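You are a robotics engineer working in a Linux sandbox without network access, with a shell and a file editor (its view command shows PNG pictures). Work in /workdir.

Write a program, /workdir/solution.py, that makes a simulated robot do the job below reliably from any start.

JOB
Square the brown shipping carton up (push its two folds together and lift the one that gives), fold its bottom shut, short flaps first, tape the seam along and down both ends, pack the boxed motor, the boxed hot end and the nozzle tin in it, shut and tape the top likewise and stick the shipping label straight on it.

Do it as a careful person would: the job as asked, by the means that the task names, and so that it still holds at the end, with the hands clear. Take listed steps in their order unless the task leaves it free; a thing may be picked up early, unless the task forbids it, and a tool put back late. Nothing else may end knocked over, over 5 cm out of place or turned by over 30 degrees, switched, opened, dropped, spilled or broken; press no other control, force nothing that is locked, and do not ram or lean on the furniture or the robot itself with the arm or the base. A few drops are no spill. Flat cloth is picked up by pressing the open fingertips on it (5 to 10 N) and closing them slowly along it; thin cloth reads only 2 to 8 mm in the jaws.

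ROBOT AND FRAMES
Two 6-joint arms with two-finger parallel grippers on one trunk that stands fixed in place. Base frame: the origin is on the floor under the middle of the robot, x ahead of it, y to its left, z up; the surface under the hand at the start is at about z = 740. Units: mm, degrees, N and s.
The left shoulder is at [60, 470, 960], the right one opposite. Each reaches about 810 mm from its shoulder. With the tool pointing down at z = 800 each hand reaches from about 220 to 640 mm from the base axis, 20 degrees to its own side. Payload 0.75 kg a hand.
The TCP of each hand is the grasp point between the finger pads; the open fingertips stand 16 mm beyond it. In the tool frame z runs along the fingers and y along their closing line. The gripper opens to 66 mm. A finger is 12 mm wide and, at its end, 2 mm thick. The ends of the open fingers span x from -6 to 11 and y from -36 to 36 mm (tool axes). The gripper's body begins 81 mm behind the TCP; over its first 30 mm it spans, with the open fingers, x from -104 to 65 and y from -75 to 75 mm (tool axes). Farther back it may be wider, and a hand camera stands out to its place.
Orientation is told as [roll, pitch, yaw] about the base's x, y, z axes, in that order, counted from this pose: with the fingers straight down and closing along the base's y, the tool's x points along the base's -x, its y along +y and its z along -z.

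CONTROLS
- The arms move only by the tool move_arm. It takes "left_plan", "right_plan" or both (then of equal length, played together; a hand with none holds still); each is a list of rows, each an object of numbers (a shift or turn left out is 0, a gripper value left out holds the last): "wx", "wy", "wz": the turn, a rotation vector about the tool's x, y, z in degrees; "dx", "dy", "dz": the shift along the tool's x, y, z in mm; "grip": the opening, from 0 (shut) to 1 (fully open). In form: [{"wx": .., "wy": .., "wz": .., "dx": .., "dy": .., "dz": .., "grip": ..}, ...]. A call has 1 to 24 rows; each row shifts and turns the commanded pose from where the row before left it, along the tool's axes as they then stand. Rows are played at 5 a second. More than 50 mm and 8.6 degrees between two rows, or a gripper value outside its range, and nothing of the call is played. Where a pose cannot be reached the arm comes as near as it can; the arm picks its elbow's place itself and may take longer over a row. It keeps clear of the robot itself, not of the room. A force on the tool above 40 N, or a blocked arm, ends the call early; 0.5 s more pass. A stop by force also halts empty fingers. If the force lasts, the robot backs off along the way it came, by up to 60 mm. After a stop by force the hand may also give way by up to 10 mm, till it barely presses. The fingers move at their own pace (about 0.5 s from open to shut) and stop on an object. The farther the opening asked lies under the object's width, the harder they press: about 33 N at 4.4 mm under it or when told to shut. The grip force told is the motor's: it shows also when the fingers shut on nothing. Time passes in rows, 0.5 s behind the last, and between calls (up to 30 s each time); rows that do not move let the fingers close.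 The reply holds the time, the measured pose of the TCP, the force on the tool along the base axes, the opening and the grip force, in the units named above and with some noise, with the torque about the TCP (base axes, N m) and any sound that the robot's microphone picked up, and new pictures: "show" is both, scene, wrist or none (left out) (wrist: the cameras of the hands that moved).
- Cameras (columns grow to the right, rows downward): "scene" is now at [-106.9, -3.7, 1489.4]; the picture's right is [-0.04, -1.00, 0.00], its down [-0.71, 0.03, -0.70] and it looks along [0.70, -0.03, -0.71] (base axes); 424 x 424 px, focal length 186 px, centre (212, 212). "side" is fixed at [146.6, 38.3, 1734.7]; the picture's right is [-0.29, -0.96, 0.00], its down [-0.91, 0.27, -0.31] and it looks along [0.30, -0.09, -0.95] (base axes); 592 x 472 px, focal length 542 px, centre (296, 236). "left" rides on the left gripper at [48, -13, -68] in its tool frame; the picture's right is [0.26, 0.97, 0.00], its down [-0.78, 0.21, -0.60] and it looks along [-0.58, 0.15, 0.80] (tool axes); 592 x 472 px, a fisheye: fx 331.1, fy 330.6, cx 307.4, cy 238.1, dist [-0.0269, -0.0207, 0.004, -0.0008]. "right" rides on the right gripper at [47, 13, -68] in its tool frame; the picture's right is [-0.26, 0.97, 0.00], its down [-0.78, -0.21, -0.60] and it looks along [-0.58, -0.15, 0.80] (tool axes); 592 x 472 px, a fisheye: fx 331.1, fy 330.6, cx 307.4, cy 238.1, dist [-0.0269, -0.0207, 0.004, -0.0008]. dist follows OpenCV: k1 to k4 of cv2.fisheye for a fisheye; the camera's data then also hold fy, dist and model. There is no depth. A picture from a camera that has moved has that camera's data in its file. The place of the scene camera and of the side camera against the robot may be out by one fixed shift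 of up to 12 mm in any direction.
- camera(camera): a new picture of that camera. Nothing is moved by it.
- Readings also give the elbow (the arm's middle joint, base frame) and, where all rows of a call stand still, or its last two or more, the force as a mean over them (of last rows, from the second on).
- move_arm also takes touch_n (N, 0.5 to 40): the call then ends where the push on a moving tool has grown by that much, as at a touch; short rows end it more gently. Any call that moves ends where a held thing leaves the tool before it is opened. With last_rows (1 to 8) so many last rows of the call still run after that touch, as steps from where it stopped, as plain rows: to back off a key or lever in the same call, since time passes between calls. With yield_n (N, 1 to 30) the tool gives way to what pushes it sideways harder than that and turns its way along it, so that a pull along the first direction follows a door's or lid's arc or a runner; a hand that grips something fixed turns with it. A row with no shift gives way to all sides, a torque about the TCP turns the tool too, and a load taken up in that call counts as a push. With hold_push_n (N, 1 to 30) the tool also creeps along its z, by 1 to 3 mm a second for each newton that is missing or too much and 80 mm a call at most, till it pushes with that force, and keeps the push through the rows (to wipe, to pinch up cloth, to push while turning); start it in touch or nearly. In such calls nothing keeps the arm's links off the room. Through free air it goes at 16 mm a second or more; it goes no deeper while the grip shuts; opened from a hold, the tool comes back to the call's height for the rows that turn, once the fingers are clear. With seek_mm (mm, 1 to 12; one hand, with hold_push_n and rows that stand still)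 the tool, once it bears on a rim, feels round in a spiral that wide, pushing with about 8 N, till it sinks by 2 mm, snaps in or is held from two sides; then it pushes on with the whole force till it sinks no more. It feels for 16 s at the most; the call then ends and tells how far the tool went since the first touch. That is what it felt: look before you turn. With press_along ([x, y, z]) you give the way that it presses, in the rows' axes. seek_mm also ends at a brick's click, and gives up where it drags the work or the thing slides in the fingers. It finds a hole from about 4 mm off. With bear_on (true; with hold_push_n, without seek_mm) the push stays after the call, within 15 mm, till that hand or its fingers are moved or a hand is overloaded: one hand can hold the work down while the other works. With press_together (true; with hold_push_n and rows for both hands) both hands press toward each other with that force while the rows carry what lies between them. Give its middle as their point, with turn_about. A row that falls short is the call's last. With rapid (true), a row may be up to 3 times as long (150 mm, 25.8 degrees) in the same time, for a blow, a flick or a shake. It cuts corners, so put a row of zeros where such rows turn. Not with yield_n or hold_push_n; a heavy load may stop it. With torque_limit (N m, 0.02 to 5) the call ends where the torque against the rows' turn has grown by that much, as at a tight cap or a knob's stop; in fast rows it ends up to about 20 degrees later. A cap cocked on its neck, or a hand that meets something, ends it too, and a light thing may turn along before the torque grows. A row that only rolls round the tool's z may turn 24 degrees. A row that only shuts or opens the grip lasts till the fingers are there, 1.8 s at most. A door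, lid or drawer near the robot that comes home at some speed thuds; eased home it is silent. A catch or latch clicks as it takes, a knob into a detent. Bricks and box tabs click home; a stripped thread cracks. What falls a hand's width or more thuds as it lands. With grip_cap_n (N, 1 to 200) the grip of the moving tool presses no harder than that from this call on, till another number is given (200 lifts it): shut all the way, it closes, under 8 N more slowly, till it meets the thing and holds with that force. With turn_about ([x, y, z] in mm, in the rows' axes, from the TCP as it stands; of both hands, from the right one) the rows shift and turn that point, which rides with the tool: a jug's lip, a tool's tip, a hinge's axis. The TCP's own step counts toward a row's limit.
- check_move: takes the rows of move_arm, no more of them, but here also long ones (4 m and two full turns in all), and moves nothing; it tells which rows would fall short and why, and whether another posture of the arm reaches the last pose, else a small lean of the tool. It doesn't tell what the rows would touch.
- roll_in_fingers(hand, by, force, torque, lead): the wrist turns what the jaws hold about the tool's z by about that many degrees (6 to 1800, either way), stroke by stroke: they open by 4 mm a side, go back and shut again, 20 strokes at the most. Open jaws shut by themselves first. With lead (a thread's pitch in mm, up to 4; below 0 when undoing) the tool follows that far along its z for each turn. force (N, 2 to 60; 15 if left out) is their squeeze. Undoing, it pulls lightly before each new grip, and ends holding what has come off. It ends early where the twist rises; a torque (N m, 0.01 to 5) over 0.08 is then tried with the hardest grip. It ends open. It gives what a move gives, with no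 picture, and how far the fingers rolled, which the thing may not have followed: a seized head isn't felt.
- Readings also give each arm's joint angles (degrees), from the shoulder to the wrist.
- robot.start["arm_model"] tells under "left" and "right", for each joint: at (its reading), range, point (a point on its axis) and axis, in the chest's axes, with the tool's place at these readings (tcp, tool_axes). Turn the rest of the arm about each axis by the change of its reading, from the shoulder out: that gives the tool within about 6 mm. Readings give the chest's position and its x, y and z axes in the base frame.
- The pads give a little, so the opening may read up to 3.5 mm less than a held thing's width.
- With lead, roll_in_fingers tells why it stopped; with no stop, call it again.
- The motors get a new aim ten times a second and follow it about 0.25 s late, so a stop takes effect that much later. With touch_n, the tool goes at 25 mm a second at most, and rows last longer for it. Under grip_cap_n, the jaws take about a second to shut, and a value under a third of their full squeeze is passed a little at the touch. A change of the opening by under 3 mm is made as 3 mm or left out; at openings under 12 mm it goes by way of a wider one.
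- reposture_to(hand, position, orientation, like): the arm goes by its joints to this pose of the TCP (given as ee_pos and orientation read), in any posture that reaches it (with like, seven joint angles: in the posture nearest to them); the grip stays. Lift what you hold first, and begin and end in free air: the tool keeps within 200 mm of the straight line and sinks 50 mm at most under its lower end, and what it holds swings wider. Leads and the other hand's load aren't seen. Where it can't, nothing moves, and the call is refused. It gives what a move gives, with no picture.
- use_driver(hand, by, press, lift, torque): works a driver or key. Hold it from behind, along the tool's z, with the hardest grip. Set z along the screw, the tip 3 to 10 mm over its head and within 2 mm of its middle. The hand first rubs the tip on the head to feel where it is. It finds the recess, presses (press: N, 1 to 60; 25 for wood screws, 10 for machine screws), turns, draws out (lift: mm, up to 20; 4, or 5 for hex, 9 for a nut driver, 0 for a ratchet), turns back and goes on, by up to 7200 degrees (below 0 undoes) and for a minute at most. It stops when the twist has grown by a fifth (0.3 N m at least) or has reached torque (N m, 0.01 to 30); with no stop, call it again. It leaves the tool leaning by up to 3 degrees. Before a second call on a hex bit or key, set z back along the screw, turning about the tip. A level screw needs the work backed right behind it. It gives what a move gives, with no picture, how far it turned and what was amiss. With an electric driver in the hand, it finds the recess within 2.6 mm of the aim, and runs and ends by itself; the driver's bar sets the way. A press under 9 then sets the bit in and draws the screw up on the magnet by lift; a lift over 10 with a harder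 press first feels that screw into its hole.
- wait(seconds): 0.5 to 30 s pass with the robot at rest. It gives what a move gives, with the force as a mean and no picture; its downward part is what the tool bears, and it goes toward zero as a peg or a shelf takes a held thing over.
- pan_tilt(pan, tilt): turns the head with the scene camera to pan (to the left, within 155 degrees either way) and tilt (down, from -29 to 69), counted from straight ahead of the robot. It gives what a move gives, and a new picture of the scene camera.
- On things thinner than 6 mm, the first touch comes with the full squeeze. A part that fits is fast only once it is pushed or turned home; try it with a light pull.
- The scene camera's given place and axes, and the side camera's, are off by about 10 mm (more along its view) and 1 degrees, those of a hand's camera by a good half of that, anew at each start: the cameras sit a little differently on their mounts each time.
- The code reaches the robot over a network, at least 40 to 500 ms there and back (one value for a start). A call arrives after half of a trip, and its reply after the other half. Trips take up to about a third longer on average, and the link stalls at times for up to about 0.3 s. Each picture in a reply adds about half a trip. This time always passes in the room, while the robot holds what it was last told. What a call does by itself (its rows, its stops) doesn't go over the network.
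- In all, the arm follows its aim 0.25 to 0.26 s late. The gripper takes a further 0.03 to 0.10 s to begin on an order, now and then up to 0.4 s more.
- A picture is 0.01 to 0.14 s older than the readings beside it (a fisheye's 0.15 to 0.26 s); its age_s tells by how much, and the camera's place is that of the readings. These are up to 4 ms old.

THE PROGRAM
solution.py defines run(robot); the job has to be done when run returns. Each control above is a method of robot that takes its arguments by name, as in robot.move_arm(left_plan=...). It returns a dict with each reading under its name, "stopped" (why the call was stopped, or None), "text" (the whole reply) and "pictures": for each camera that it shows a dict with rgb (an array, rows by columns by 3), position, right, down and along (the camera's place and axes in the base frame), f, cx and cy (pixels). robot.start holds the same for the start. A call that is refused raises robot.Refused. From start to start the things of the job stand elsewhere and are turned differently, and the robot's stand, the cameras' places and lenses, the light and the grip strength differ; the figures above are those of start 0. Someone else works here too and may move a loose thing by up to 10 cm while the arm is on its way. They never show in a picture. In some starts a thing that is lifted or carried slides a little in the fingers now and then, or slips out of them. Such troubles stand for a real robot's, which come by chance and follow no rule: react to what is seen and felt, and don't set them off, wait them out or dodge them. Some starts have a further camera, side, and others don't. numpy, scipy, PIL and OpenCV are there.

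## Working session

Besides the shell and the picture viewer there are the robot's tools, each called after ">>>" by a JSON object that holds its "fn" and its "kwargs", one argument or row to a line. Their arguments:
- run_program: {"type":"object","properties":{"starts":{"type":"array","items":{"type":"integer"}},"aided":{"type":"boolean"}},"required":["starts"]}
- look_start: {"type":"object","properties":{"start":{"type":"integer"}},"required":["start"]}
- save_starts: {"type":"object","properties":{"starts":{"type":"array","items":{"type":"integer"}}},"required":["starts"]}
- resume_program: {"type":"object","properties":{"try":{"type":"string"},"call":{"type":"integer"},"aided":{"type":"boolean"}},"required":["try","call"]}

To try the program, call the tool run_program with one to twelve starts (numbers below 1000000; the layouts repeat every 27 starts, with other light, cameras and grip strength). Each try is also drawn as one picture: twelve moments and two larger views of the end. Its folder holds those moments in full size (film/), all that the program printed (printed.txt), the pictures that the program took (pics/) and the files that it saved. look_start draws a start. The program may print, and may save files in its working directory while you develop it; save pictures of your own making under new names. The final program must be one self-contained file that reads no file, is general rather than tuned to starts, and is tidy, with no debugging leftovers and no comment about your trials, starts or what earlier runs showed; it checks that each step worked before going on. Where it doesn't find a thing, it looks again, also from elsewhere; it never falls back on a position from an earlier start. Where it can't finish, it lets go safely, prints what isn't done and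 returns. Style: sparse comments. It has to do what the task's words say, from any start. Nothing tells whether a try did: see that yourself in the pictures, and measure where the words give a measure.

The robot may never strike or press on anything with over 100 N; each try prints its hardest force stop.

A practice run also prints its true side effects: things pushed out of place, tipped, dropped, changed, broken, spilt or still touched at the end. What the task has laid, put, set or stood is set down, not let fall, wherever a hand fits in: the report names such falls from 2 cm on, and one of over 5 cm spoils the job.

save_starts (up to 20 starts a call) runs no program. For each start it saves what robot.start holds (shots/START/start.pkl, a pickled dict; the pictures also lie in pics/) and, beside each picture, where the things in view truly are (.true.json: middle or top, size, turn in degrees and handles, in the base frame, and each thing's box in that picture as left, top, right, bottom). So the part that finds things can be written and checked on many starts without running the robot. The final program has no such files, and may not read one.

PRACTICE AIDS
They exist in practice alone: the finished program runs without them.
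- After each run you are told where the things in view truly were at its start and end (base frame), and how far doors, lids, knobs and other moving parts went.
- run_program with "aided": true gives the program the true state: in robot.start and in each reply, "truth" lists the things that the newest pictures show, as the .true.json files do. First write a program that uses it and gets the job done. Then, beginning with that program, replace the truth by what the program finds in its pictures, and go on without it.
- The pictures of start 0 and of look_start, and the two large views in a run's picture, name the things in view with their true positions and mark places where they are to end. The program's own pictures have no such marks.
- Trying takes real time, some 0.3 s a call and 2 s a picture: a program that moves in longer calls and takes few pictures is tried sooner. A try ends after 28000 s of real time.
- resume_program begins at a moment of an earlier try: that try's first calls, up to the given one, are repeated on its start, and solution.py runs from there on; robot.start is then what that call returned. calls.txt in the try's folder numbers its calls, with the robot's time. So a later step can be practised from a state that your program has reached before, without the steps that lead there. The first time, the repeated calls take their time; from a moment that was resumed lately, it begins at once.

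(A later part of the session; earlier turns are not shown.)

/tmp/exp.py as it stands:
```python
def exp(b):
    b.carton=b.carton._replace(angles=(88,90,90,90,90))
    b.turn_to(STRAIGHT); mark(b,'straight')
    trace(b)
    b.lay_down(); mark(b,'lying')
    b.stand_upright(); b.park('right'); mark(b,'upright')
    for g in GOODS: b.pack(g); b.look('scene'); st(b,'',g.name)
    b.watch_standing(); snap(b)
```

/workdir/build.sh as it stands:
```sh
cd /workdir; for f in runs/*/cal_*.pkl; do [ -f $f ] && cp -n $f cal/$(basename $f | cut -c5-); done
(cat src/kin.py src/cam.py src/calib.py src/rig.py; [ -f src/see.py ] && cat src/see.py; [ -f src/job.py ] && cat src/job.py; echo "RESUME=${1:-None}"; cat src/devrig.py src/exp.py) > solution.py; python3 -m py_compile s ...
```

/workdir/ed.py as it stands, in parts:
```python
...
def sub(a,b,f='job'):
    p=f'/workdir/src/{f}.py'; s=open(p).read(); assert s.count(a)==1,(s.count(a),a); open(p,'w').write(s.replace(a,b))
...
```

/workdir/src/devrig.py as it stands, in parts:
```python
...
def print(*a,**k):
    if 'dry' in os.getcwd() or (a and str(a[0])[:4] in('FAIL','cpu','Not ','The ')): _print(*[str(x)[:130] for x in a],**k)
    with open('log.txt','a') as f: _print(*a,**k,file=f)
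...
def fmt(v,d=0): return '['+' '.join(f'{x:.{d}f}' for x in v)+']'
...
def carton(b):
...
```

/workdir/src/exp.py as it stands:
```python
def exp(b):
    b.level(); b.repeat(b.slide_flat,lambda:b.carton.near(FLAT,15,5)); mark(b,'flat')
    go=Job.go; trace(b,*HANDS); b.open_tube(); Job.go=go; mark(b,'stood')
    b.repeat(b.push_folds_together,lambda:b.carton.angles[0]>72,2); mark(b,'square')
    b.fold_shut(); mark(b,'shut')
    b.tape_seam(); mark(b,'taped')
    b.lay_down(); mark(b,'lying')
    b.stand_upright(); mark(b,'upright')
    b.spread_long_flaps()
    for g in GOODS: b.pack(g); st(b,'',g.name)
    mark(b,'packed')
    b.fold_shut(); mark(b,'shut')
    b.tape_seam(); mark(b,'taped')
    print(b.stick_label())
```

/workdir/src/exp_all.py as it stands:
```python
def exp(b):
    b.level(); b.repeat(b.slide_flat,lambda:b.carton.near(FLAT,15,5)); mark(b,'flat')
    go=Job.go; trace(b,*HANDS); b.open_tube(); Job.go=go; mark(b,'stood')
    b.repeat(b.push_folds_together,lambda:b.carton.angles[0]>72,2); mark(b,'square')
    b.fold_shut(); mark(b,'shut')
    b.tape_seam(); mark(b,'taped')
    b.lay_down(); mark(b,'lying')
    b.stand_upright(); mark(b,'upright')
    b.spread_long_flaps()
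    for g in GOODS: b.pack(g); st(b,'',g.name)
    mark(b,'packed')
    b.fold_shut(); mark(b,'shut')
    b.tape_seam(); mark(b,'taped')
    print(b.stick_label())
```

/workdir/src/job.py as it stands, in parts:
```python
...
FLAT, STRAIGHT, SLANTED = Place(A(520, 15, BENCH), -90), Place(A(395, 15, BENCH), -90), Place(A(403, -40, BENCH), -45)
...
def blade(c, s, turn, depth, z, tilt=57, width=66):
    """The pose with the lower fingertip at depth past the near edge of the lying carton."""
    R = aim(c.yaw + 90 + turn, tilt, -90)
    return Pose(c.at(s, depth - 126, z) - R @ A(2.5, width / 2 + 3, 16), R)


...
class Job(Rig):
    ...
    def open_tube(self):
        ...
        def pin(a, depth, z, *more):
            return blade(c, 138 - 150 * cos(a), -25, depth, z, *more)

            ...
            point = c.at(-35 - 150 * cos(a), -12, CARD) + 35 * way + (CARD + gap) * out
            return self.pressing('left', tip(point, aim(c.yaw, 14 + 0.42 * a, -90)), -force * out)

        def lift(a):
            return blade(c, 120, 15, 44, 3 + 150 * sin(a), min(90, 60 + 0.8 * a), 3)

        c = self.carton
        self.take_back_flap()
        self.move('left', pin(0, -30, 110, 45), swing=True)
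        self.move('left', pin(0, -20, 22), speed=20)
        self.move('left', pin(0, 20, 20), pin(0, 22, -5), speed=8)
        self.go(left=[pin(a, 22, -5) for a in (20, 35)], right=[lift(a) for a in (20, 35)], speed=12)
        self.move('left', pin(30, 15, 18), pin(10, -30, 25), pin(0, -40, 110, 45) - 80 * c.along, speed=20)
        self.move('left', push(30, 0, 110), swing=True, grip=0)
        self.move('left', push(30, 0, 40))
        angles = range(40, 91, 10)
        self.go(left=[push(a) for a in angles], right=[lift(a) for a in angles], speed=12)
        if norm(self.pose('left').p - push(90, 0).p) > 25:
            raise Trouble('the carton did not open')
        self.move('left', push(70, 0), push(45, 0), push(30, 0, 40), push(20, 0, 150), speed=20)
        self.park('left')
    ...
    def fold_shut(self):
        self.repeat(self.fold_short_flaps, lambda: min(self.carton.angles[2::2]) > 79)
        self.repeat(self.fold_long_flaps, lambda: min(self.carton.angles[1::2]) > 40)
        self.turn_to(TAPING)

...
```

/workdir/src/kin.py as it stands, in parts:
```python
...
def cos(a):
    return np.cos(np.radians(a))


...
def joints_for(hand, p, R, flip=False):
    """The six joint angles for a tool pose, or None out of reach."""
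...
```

```bash
cd /workdir && cat src/kin.py src/cam.py src/see.py; cat dry.py dry_extra.py ed.py
```

```text
import itertools
import time
from typing import NamedTuple

import cv2
import numpy as np
from scipy.optimize import least_squares
from scipy.spatial.distance import cdist
from scipy.spatial.transform import Rotation as Rot

X, Y, Z = np.eye(3)
R0 = np.diag([-1.0, 1.0, -1.0])
HANDS = ('left', 'right')
SIDE = {'left': 1.0, 'right': -1.0}


def A(*v):
    return np.array(v, float)


def norm(v):
    return float(np.linalg.norm(v))


def unit(v):
    return np.asarray(v, float) / norm(v)


def units(v):
    return v / np.linalg.norm(v, axis=-1, keepdims=True)


def sin(a):
    return np.sin(np.radians(a))


def cos(a):
    return np.cos(np.radians(a))


def atan2(y, x):
    return np.degrees(np.arctan2(y, x))


def wrap(a, period=360.0):
    return (a + period / 2) % period - period / 2


def rot(axis, deg):
    return Rot.from_rotvec(unit(axis) * np.radians(deg)).as_matrix()


def rotvec(R):
    return np.degrees(Rot.from_matrix(R).as_rotvec())


def turned(w):
    return Rot.from_rotvec(np.radians(w)).as_matrix()


def frame(z, x):
    z = unit(z)
    x = unit(x - z * (x @ z))
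    return np.column_stack([x, np.cross(z, x), z])


def heading(deg):
    return A(cos(deg), sin(deg), 0)


def aim(azimuth, tilt, roll=0.0):
    """Tool axes: fingers leaning by tilt from straight down toward azimuth, camera underneath at roll 0."""
    return rot(Z, azimuth) @ rot(Y, -tilt) @ R0 @ rot(Z, roll)


class Pose(NamedTuple):
    p: np.ndarray
    R: np.ndarray

    def __add__(self, shift):
        return Pose(self.p + shift, self.R)

    def __sub__(self, shift):
        return Pose(self.p - shift, self.R)

    def about(self, centre, W):
        return Pose(centre + W @ (self.p - centre), W @ self.R)


def tip(p, R):
    """The tool pose that puts the fingertips at p."""
    return Pose(p - R @ A(2, 0, 16), R)


def joints_for(hand, p, R, flip=False):
    """The six joint angles for a tool pose, or None out of reach."""
    s = SIDE[hand]
    w = p - 199.7 * R[:, 2] - A(60, 470 * s, 960)
    d = norm(w)
    if not 60 < d < 605:
        return None
    az = atan2(w[1], w[0])
    q2 = atan2(norm(w[:2]), w[2]) - np.degrees(np.arccos((305.85 ** 2 + d * d - 9e4) / (611.7 * d))) - 11.23
    q3 = 191.23 - np.degrees(np.arccos((305.85 ** 2 + 9e4 - d * d) / (600 * 305.85)))
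    M = (rot(Z, az) @ rot(Y, q2 + q3)).T @ R
    k = -1.0 if flip else 1.0
    q5 = k * np.degrees(np.arccos(np.clip(M[2, 2], -1, 1)))
    q4 = atan2(k * M[1, 2], k * M[0, 2])
    q6 = atan2(k * M[2, 1], -k * M[2, 0])
    return A(-s * az, q2, q3, -s * q4, q5, -s * q6)


def chain(hand, q):
    """Points and axes of the six joints, then the tool's place and axes."""
    s = SIDE[hand]
    R = rot(Z, -s * q[0])
    shoulder, across = A(60, 470 * s, 960), R[:, 1]
    R = R @ rot(Y, q[1])
    elbow = shoulder + R @ A(59.55, 0, 300)
    R = R @ rot(Y, q[2])
    fore = R[:, 2]
    wrist = elbow + 300 * fore
    R = R @ rot(Z, -s * q[3])
    pitch = R[:, 1]
    R = R @ rot(Y, q[4]) @ rot(Z, -s * q[5])
    points = np.array([shoulder, shoulder, elbow, wrist, wrist, wrist])
    axes = np.array([-s * Z, across, across, -s * fore, pitch, -s * R[:, 2]])
    return points, axes, wrist + 199.7 * R[:, 2], R


class View:
    """A picture with its lens and its place."""

    def __init__(self, pic, position=None, axes=None, mask=None):
        self.pic = pic
        self.rgb = np.asarray(pic['rgb'])
        self.p = np.array(pic['position'], float) if position is None else position
        self.R = frame(pic['along'], np.array(pic['right'], float)) if axes is None else axes
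        self.f = A(pic['f'], pic.get('fy', pic['f']))
        self.c = A(pic['cx'], pic['cy']) - 0.5
        self.dist = pic.get('dist')
        self.mask = np.full(self.rgb.shape[:2], 255, np.uint8) if mask is None else mask

    def bend(self, t):
        k, s = self.dist, t * t
        return t * (1 + s * (k[0] + s * (k[1] + s * (k[2] + s * k[3]))))

    def lens(self, q):
        if self.dist is None:
            return q[..., :2] / np.maximum(q[..., 2:], 1e-3) * self.f + self.c
        r = np.hypot(q[..., 0], q[..., 1]) + 1e-9
        return q[..., :2] * (self.bend(np.minimum(np.arctan2(r, q[..., 2]), 1.5)) / r)[..., None] * self.f + self.c

    def unlens(self, px):
        n = (np.asarray(px, float) - self.c) / self.f
        r = np.hypot(n[..., 0], n[..., 1]) + 1e-9
        t = np.arctan(r)
        if self.dist is not None:
            for _ in range(15):
                t = t + r - self.bend(t)
        return np.concatenate([n * (np.sin(t) / r)[..., None], np.cos(t)[..., None]], -1)

    def project(self, P):
        return self.lens((np.asarray(P, float) - self.p) @ self.R)

    def on_level(self, px, z):
        d = self.unlens(px) @ self.R.T
        return self.p + d * (z - self.p[2]) / d[..., 2:]

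    def sample(self, P, image=None):
        px = self.project(P).astype(np.float32)
        return cv2.remap(self.rgb if image is None else image, px[..., 0], px[..., 1], cv2.INTER_LINEAR)


# ---------------------------------------------------------------- finding things

BENCH, BOARD, CARD = 740.0, 14.0, 3.5
HANDLE, ROLL, ROLLER = A(48, 0, 43), A(130.5, 26.5, 67), A(234, -33.5, 43)


class Place(NamedTuple):
    """Where a thing stands: a point, its turn, the angles of its hinges and how well it matched the pictures."""
    p: np.ndarray
    yaw: float
    angles: tuple = ()
    match: float = 0.0

    @property
    def along(self):
        return heading(self.yaw)

    @property
    def across(self):
        return heading(self.yaw + 90)

    def at(self, s, t, z=0.0):
        return self.p + s * self.along + t * self.across + z * Z

    def near(self, other, mm, degrees):
        return norm((self.p - other.p)[:2]) < mm and abs(wrap(self.yaw - other.yaw)) < degrees


def vantage(hand, target, far, tilt):
    """A pose from which the hand's camera sees the target past the fingers."""
    azimuth = atan2(target[1] - 470 * SIDE[hand], target[0] - 60)
    R = aim(azimuth, tilt)
    return Pose(target - far * aim(azimuth, tilt + 21)[:, 2] - R @ A(47, -13 * SIDE[hand], -68), R)


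class Edges:
    """A picture's edges, sorted by direction."""

    def __init__(self, view):
        self.view, self.maps = view, {}
        light = np.log(view.rgb.astype(np.float32) + 15)
        grey = light.mean(2, keepdims=True)
        image = cv2.GaussianBlur(grey, (0, 0), 0.9)[..., None] + 2 * cv2.GaussianBlur(light - grey, (0, 0), 1.5)
        gx, gy = (cv2.Sobel(image, cv2.CV_32F, *order) / 8 for order in ((1, 0), (0, 1)))
        xx, xy, yy = (gx * gx).mean(2), (gx * gy).mean(2), (gy * gy).mean(2)
        angle, power = 0.5 * np.arctan2(2 * xy, xx - yy), np.hypot(2 * xy, xx - yy)
        rows, cols = np.indices(power.shape, dtype=np.float32)
        strength = power / (power + 2 * np.median(power[view.mask > 0]) + 3e-5)
        for k in (-1, 1):
            strength *= power >= cv2.remap(power, cols + k * np.cos(angle), rows + k * np.sin(angle), cv2.INTER_LINEAR)
        self.sorted = [strength * np.exp(-(wrap(np.degrees(angle) + 90 - 15 * k, 180) / 18) ** 2) for k in range(12)]
        self.clear = cv2.erode(view.mask, np.ones((7, 7)), borderValue=0) > 0

    def support(self, P, T, slack):
        """How well edges through the points P along T agree with the picture; 0 where it can't tell."""
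        px = self.view.project(P)
        d = self.view.project(P + T) - px
        blur = int(slack * self.view.f[0] / norm(P.reshape(-1, 3).mean(0) - self.view.p))
        if blur not in self.maps:
            disc = cv2.getStructuringElement(cv2.MORPH_ELLIPSE, (2 * (blur // 2) + 1,) * 2)
            sigma = 0.9 + 0.5 * blur
            maps = [cv2.GaussianBlur(cv2.dilate(m, disc), (0, 0), sigma) * max(1, 2.5 * sigma / len(disc)) for m in self.sorted]
            self.maps[blur] = (np.minimum(maps, 1) - 0.2) * self.clear
        maps = self.maps[blur]
        k = np.rint(atan2(d[..., 1], d[..., 0]) / 15).astype(int) % 12
        (u, c), (v, r) = (np.modf(np.clip(px[..., i], 0, maps.shape[2 - i] - 2)) for i in (0, 1))
        c, r = c.astype(int), r.astype(int)
        return ((maps[k, r, c] * (1 - u) + maps[k, r, c + 1] * u) * (1 - v)
                + (maps[k, r + 1, c] * (1 - u) + maps[k, r + 1, c + 1] * u) * v)


class Shape:
    """Points on the edges of blocks (a corner and three sides each) and of level rings (middle and radius)."""

    def __init__(self, blocks=(), rings=(), spacing=6):
        self.blocks, P, T = np.array(blocks).reshape(-1, 4, 3), [], []
        for corner, *sides in self.blocks:
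            for k, side in enumerate(sides):
                n = int(norm(side) / spacing + 0.3)
                starts = corner + np.array([0 * side, sides[k - 1], sides[k - 2], sides[k - 1] + sides[k - 2]])
                P.append((starts + (np.arange(n)[:, None, None] + 0.5) / max(n, 1) * side).reshape(-1, 3))
                T.append(np.tile(unit(side), (4 * n, 1)))
        for middle, radius in rings:
            spokes = np.array([heading(a) for a in np.arange(0, 360, 40 * spacing / radius)])
            P.append(middle + radius * spokes)
            T.append(np.cross(Z, spokes))
        self.P, self.T = np.vstack(P), np.vstack(T)

    def seen_from(self, eye):
        inverse, pad = np.linalg.inv(self.blocks[:, 1:]), 0.05 / np.linalg.norm(self.blocks[:, None, 1:], axis=-1)
        u, d = (self.P - self.blocks[:, :1]) @ inverse, (eye - self.P) @ inverse + 1e-9
        t0, t1 = (pad - u) / d, (1 - pad - u) / d
        free = ~(np.maximum(np.minimum(t0, t1).max(-1), 0) < np.maximum(t0, t1).min(-1)).any(0)
        return self.P[free], self.T[free]


def cuboid(length, width, low, high, middle=0.0):
    return A(middle - length / 2, -width / 2, low), length * X, width * Y, (high - low) * Z


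def tube(skew, upper, lower):
    """The carton about its middle, with the flaps' angles at either end in the order front, right, back, left."""
    slant, corner, blocks = heading(skew), -110 * X - 75 * heading(skew), []
    for k, (way, length, half) in enumerate(((X, 220, 50.5), (slant, 150, 46.5), (-X, 220, 50.5), (-slant, 150, 46.5))):
        out = np.cross(way, Z)
        blocks.append((corner - half * Z, length * way, CARD * out, 2 * half * Z))
        for up, f in ((Z, upper[k]), (-Z, lower[k])):
            face = out * cos(f) + up * sin(f)
            blocks.append((corner + half * up + 2 * way + CARD / 2 * (out - face), (length - 4) * way, CARD * face,
                           75.8 * (up * cos(f) - out * sin(f))))
        corner = corner + length * way
    return np.array(blocks)


def raised(blocks, z):
    return Shape(blocks + np.array([z * Z, 0 * Z, 0 * Z, 0 * Z]), spacing=14)


def lying(skew, far=0):
    return raised(tube(skew, [0] * 4, [far] * 4) @ rot(X, 90).T, CARD + 75 * sin(skew))


def on_side(skew):
    return lying(skew, 90)


def upside_down(skew, *flaps):
    return raised(tube(skew, flaps, [0] * 4), 126.3)


def upright(skew, *flaps):
    return raised(tube(skew, flaps, [90] * 4), 52.3)


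def agreement(pictures, shape, about, places):
    """The pictures' support for the shape at each of the places (x, y, z, yaw), and the number of points judged."""
    total, count = np.zeros(len(places)), 0
    turns = Rot.from_euler('z', places[:, 3:], degrees=True).as_matrix().transpose(0, 2, 1)
    for edges, slack in pictures:
        P, T = shape.seen_from((edges.view.p - about[:3]) @ rot(Z, about[3]))
        step = 1 + len(P) * len(places) // 600000
        votes = edges.support(P[::step] @ turns + places[:, None, :3], T[::step] @ turns, slack)
        total, count = total + step * votes.sum(1), count + step * np.count_nonzero(votes[0])
    return total, count


def locate(views, model, guess, mm, degrees, hinges=(), rise=0):
    """Fits the model to the pictures within mm and degrees of the guess; hinges gives the range of each angle."""
    edges = [Edges(view) for view in views]

    def grid(x, step, n, m):
        spin = min(degrees / m, step * 57 / size)
        axes = [np.arange(-k, k + 1) * d for k, d in ((n, step), (n, step), (int(rise > 0 and n < 3), step), (m * (degrees > 0), spin))]
        return x + np.stack(np.meshgrid(*axes, indexing='ij'), -1).reshape(-1, 4)

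    def refine(x, angles, steps):
        for step in steps:
            pictures, places = [(e, step) for e in edges], grid(x, step, 2, 2)
            x = places[agreement(pictures, model(*angles), x, places)[0].argmax()]
            for k, (low, high) in enumerate(hinges):
                fine = step * (1.3 if k else 0.6)
                tries = np.arange(low, high + 0.1, fine) if step > 2 else np.unique(np.clip(angles[k] + fine * np.arange(-2, 3), low, high))
                places = x[None] if k else grid(x, step, 1, 1)
                scores = np.array([agreement(pictures, model(*angles[:k], a, *angles[k + 1:]), x, places)[0] for a in tries])
                i, j = np.unravel_index(scores.argmax(), scores.shape)
                x, angles = places[j], (*angles[:k], float(tries[i]), *angles[k + 1:])
        score, count = agreement([(e, 1) for e in edges], model(*angles), x, x[None])
        return score[0], count, x, angles

    shape, x = model(*guess.angles), np.append(guess.p, guess.yaw)
    size = np.linalg.norm(shape.P[:, :2], axis=1).mean()
    places = grid(x, 7, max(3, int(mm / 7)), max(1, int(degrees * size / 400)))
    scores, found = agreement([(e, 7) for e in edges], shape, x, places)[0], []
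    for _ in range(5):
        best = places[scores.argmax()]
        scores[np.linalg.norm((places - best) * A(1, 1, 1, size / 57), axis=1) < 15] = -np.inf
        found.append(refine(best, guess.angles, (3, 1.5)))
    score, count, x, angles = refine(*max(found, key=lambda f: f[0])[2:], (2.5, 1.2, 0.6, 0.3))
    return Place(x[:3], x[3], angles, score / max(count, 0.25 * len(shape.P)) + 0.2)


def gun_shape():
    return Shape([cuboid(137, 21, 28, 58, 2)], [(ROLL, 54), (ROLL, 37.5), (ROLLER + 25.5 * Z, 11.5)])


def held_gun_shape():
    """The gun about the place of the grip, with the jaws' closing line as z."""
    blocks = [cuboid(137, 21, 28, 58, 2), (A(93, -11, 19), 75 * X, 75 * Y, 48 * Z), (ROLLER - A(11, 5, 25.5), 22 * X, 10 * Y, 51 * Z)]
    shape, W = Shape(blocks, [(ROLL, 54), (ROLL, 37.5), (ROLL - 48 * Z, 54)]), rot(X, 90)
    shape.blocks[:, 0] -= HANDLE
    shape.blocks, shape.P, shape.T = shape.blocks @ W, (shape.P - HANDLE) @ W, shape.T @ W
    return shape


def label_shape():
    return Shape([cuboid(114, 76, -0.3, 0.2)])


class Good(NamedTuple):
    name: str
    size: tuple
    colour: tuple
    spot: float
    lean: float
    roll: float

    def shape(self):
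        length, width, height = self.size
        return Shape([cuboid(length, width, 0, height)]) if length > width else Shape(rings=[(height * Z, width / 2)])


def patch(middle, along, across, step=2):
    """A grid of points about the middle, reaching as far as the two vectors either way."""
    a, b = (np.linspace(-1, 1, int(2 * norm(v) / step) + 1) for v in (along, across))
    return middle + a[:, None, None] * along + b[:, None] * across


def spot_good(views, good, middle, reach):
    """Finds one of the goods by its colour, then by its edges."""
    P = patch(middle + good.size[2] * Z, 1.3 * reach * X, reach * Y)
    light = np.log(views[0].sample(P).astype(np.float32) + 15)
    seen = views[0].sample(P, views[0].mask) > 250
    like = (light - np.median(light[seen], axis=0)) @ A(*good.colour) * seen
    like = cv2.GaussianBlur(cv2.blur(like, (21, 21)) - 0.8 * cv2.blur(like, (55, 55)), (0, 0), 4)
    found = []
    for _ in range(2):
        best = P[np.unravel_index(like.argmax(), like.shape)]
        if like.max() > 0.1 and not any(f.match > 0.5 for f in found):
            found.append(locate(views, good.shape, Place(best - good.size[2] * Z, -80), 28, 90 * (good.size[0] > good.size[1])))
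        like[np.linalg.norm(P - best, axis=-1) < 60] = 0
    return max(found, key=lambda f: f.match, default=Place(middle, 0))
import sys, os, pickle, numpy as np, traceback
os.makedirs('/tmp/dry',exist_ok=True); os.chdir('/tmp/dry'); sys.path.insert(0,'/workdir')
import solution as S
start=pickle.load(open('/workdir/shots/0/start.pkl','rb'))
class Fake:
    Refused=Exception; start=start
    def camera(s,camera): return start
    def wait(s,**k): return start
    def reposture_to(s,**k): return start
def play(self,paths,grip=None,show=None,**o):
    who=[f'{f.name}:{f.lineno}' for f in traceback.extract_stack() if f.name not in('go','both','move','play','grip','park','g')][-1]
    for h,qs in paths.items():
        bad=[]
        for q in qs:
            pts=S.chain(h,q)[0]; w=pts[3]
            if (w[0]<230 and w[2]<861) or q[2]<28 or abs(q[4])<12 or np.abs(q-self.goal[h]).max()>25 or max(abs(q[3]),abs(q[5]))>162 or q[1]>65: bad.append((S.fmt(w),S.fmt(q)))
            self.goal[h]=q
        if bad: print('WARN',who,h,len(bad),*bad[len(bad)//2])
        self.reply=dict(self.reply); self.reply[h+'_joint angles']=np.insert(q-self.zero[h],2,0)
        if len(sys.argv)>1 and sys.argv[1] in who: print(who,h,S.fmt(self.aimed(h).p),S.fmt(q))
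    return True
S.locate=lambda v,m,g,*a,**k:g._replace(match=1)
S.Rig.touch_down=lambda *a,**k:True
S.Rig.play=play; S.Rig.settle=S.st=S.rep=S.mark=S.trace=lambda *a,**k:None
if os.path.exists('/workdir/dry_extra.py'): exec(open('/workdir/dry_extra.py').read())
S.run(Fake()); print('dry ok')
S.gunstate=lambda b:None
S.spot_good=lambda v,g,m,r:S.Place(S.A(dict(m=570,e=480,t=340)[g.name.split()[-1][0]],350,754),-70,(),1)
_sz=S.Job.seize
def sz(s,h,t,sh,g,w,f):
    s.width=lambda h:w
    return _sz(s,h,t,sh,g,w,f)
S.Job.seize=sz
_tb=S.Job.take_back_flap
def tb(s):
    s.width=lambda h:2.5
    return _tb(s)
S.Job.take_back_flap=tb
S.Rig.take_command=lambda *a,**k:None
import re
def sub(a,b,f='job'):
    p=f'/workdir/src/{f}.py'; s=open(p).read(); assert s.count(a)==1,(s.count(a),a); open(p,'w').write(s.replace(a,b))
def put(code,f='job'):
    """replace (or append) a def by name"""
    p=f'/workdir/src/{f}.py'; s=open(p).read(); code=code.strip('\n')
    m=re.match(r'( *)(def|class) (\w+)',code); ind,name=m[1],m[3]
    m=re.search(rf'^{ind}(def|class) {name}\b.*\n((?:{ind} .*)?\n)*',s,re.M)
    if m: old=m[0].rstrip('\n'); s=s[:m.start()]+code+s[m.start()+len(old):]
    else: s=s.rstrip('\n')+('\n\n' if ind else '\n\n\n')+code+'\n'
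    open(p,'w').write(s)
```

```bash
cd /workdir && cat src/calib.py; cat lg.py; cat ld.py | head -40; ls runs | tail -8
```

```text
# ---------------------------------------------------------------- self-calibration

SHEETS = ((A(200, -650, 765), X, Y, 600, 1400), (A(690, -280, 700), unit(A(92, 0, 133)), Y, 420, 560))


def joint_reading(reply, hand):
    return np.delete(A(*reply[hand + '_joint angles']), 2)


def corrected(view, hand, q, zero, mount):
    """Place and axes of a hand camera, given the joints' zero errors and the mount's error."""
    p0, R0_ = chain(hand, q)[2:]
    p1, R1 = chain(hand, q + zero)[2:]
    return p1 + R1 @ (R0_.T @ (view.p - p0) + mount[:3]), R1 @ turned(mount[3:]) @ R0_.T @ view.R


def open_view(images):
    """Where a hand camera sees past its own fingers."""
    bright = np.percentile([cv2.GaussianBlur(i.max(2), (0, 0), 0.7) for i in images], 80, axis=0)
    return (bright > 0.5 * np.percentile(bright, 70)).astype(np.uint8) * 255


def features(view, mask):
    """Keypoints of a picture laid flat on the bench and on a slope behind it."""
    sift = cv2.SIFT_create(contrastThreshold=0.012, edgeThreshold=8, enable_precise_upscale=True)
    grey, found = cv2.cvtColor(view.rgb, cv2.COLOR_RGB2GRAY), []
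    for origin, a, b, rows, cols in SHEETS:
        P = origin + np.arange(rows)[:, None, None] * a + np.arange(cols)[:, None] * b
        flat, rays = view.sample(P, grey), units(P - view.p)
        seen = (view.sample(P, mask) > 250) & (rays @ view.R[:, 2] > 0.3) & (np.abs(rays @ np.cross(a, b)) > 0.35)
        room = cv2.distanceTransform(seen.astype(np.uint8), cv2.DIST_L2, 3)
        keys = {k.pt: k for k in sift.detect(flat) if 2.5 < k.size < 20 and room[int(k.pt[1]), int(k.pt[0])] > 1.5 * k.size + 5}
        keys = sorted(keys.values(), key=lambda k: -k.response)[:400]
        if len(keys) < 5:
            found.append(None)
            continue
        for k in keys:
            k.angle = 0
        keys, words = sift.compute(flat, keys)
        places = origin + np.array([k.pt for k in keys]) @ np.array([b, a])
        found.append((places, units(places - view.p) @ view.R, np.sqrt(words / (words.sum(1, keepdims=True) + 1e-9))))
    return found


def matches(found):
    """Rows of: two pictures' numbers and the rays on which they see the same point."""
    rows = []
    for a, b in itertools.combinations(range(len(found)), 2):
        for F, G in zip(found[a], found[b]):
            if F is None or G is None:
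                continue
            like = F[2] @ G[2].T * (cdist(F[0], G[0]) < 140)
            j, top = like.argmax(1), np.sort(like, 1)
            ok = (like.argmax(0)[j] == np.arange(len(j))) & (1 - top[:, -1] < 0.55 * (1 - top[:, -2])) & (top[:, -1] > 0.9)
            if ok.sum() >= 5:
                rows.append(np.column_stack([np.tile([a, b], (ok.sum(), 1)), F[1][ok], G[1][j[ok]]])[:60])
    return np.vstack(rows) if rows else np.zeros((0, 8))


def finger_tips(view, mask, p, R):
    """The camera's rays to the corners of the two open fingertips."""
    tips = []
    for side in (-1, 1):
        ys, xs = np.meshgrid(np.arange(27, 38, 0.1) * side, np.arange(-10, 20, 0.1))
        P = p + np.stack([xs, ys, 0 * xs + 16], -1) @ R.T
        lead = np.where(view.sample(P, mask) < 128, xs - 0.7 * side * ys, -99)
        tips.append(P[lead >= lead.max() - 0.4].mean(0))
    return units(np.array(tips) - view.p) @ view.R


def calibrate(shots, scene, masks):
    """Joint zeros, camera mounts and the scene camera's error that make all pictures agree."""
    found = [features(view, masks[hand]) for hand, _, view in shots]
    rows = matches(found + [features(scene, scene.mask)])
    a, b = rows[:, :2].T.astype(int)
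    last = {hand: (q, view) for hand, q, view in shots}

    def split(x):
        return dict(zip(HANDS, x[:24].reshape(2, 2, 6)))

    def misses(x):
        arms = split(x)
        poses = [corrected(view, hand, q, *arms[hand]) for hand, q, view in shots]
        p, R = map(np.array, zip(*poses, (scene.p + x[24:27], turned(x[27:]) @ scene.R)))
        da, db = np.einsum('nij,nj->ni', R[a], rows[:, 2:5]), np.einsum('nij,nj->ni', R[b], rows[:, 5:])
        na, nb = np.cross(da, p[b] - p[a]), np.cross(db, p[b] - p[a])
        out = [331 * (na * db).sum(1) / np.sqrt((na * na + nb * nb).sum(1) + 400)]
        for hand, (q, view) in last.items():
            eye, axes = corrected(view, hand, q, *arms[hand])
            tcp, tool = chain(hand, q + arms[hand][0])[2:]
            eye, d = (eye - tcp) @ tool, tips[hand] @ axes.T @ tool
            out.append((eye + d * (16 - eye[2]) / d[:, 2:])[:, :2].ravel() - A(6.8, -33.5, 6.8, 33.5))
        return np.concatenate(out)

    spread = A(*[2, 1, 1, 3, 3, 3, 6, 6, 6, 1.5, 1.5, 1.5] * 2, 15, 15, 15, 1.5, 1.5, 1.5)
    x = np.zeros(30)
    for scale in (30, 30, 15, 15, 8, 8, 4, 4, 2, 2, 1, 1, 1, 0.7, 0.7, 0.7):
        tips = {hand: finger_tips(View(view.pic, *corrected(view, hand, q, *split(x)[hand])), masks[hand],
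                                  *chain(hand, q + split(x)[hand][0])[2:]) for hand, (q, view) in last.items()}
        r = misses(x)
        weight = 1 / (3 * scale * (1 + (r / scale) ** 2))
        weight[-8:] = 3 if scale < 3 else 0
        J = np.column_stack([(misses(x + 1e-3 * e) - r) * 1e3 * weight for e in np.eye(30)])
        x = x - np.linalg.solve(J.T @ J + np.diag(spread ** -2), J.T @ (r * weight) + x / spread ** 2)
    return split(x), x[24:], int((np.abs(r) < 1).sum())
from ld import *
import sys
L=pickle.load(open(f'runs/{sys.argv[1]}_start{sys.argv[2]}/log.pkl','rb'))
for l in L:
    if any(a in l[0] for a in sys.argv[3:]): print(l[0][:9],l[1][0],fmt(chain(l[1],l[5])[2]),'e',fmt(chain(l[1],l[5])[2]-chain(l[1],l[2])[2]),fmt(l[5]-l[2],1),fmt(l[2]),'F',fmt(l[7]))
import pickle, numpy as np, cv2
import solution as S
from solution import *
locate=S._locate; print=S._print
def load(run,n):
    import glob
    d=pickle.load(open(glob.glob(f'/workdir/runs/{run}*/loc_{n}.pkl')[0],'rb'))
    return [View(*v) for v in d[0]],getattr(S,d[1],None),Place(*d[2]),d[3],d[4],Place(*d[5]),d[6]
def overlay(view,shape,place,size=500):
    W=rot(Z,place.yaw); P,T=shape.seen_from((view.p-place.p)@W); px=view.project(P@W.T+place.p)
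    px0=np.clip(px,0,np.array(view.rgb.shape[1::-1])); lo,hi=px0.min(0)-15,px0.max(0)+15; k=size/max(hi-lo)
    im=cv2.warpAffine(view.rgb,np.array([[k,0,-lo[0]*k],[0,k,-lo[1]*k]]),(size,size),flags=cv2.INTER_CUBIC)
    for x,y in (px-lo)*k: cv2.circle(im,(int(x),int(y)),1,(0,255,0),-1)
    return im
def show(ims,cols):
    ims=ims+[0*ims[0]]*(-len(ims)%cols)
    cv2.imwrite('/workdir/v/a.jpg',np.vstack([np.hstack(ims[i:i+cols]) for i in range(0,len(ims),cols)])[...,::-1])
091_start0
092_start0
093_start1
093_start2
093_start5
093_start6
093_start8
093_start9
```

```bash
cd /workdir && cat > /tmp/t.py <<'E'
from ld import *
c=FLAT
for a,d,z,t in [(0,-30,110,45),(0,-30,110,57),(0,-30,90,57),(0,-30,70,45),(0,-30,90,50),(0,-20,22,57),(0,22,-5,57),(35,22,-5,57),(0,-30,110,62)]:
    p=blade(c,138-150*cos(a),-25,d,z,t); print(a,d,z,t,fmt(p.p),fmt(joints_for('left',*p)), fmt(joints_for('left',*(p-80*c.along))))
E
./py /tmp/t.py
```

```text
0 -30 110 45 [378 23 887] [64 26 99 -60 31 176] [58 16 117 -73 24 -174]
0 -30 110 57 [371 27 889] [67 26 107 -93 34 -150] [61 17 124 -110 32 -135]
0 -30 90 57 [371 27 869] [67 29 107 -97 34 -145] [61 20 124 -115 33 -129]
0 -30 70 45 [378 23 847] [64 31 100 -69 28 -173] [58 22 118 -89 23 -156]
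0 -30 90 50 [375 25 868] [65 28 103 -79 30 -164] [60 19 121 -98 26 -147]
0 -20 22 57 [381 27 801] [66 39 106 -111 36 -130] [60 32 123 -129 38 -113]
0 22 -5 57 [423 27 774] [60 45 99 -117 33 -128] [54 39 116 -137 37 -110]
35 22 -5 57 [423 -0 774] [62 48 93 -109 32 -135] [57 41 111 -130 35 -115]
0 -30 110 62 [368 28 889] [68 27 109 -103 38 -139] [63 18 127 -119 38 -125]
```

```bash
cd /workdir && cat > /tmp/e.py <<'E'
from ed import *
sub("pin(0, -30, 110, 45), swing","pin(0, -30, 110), swing")
sub("pin(0, -40, 110, 45) - 80","pin(0, -40, 110) - 80")
sub("min(self.carton.angles[2::2]) > 79","min(self.carton.angles[2::2]) > 84")
E
./py /tmp/e.py; cp src/exp_all.py src/exp.py; sh build.sh; ./py dry.py
```

```text
WARN open_tube:839 right 2 [229 -158 841] [61 46 115 -131 75 76]
WARN open_tube:844 right 6 [229 -158 843] [62 46 115 -132 77 76]
WARN turn_carton:895 right 1 [262 -222 1003] [51 14 127 36 12 -48]
True
cpu 2
dry ok
```

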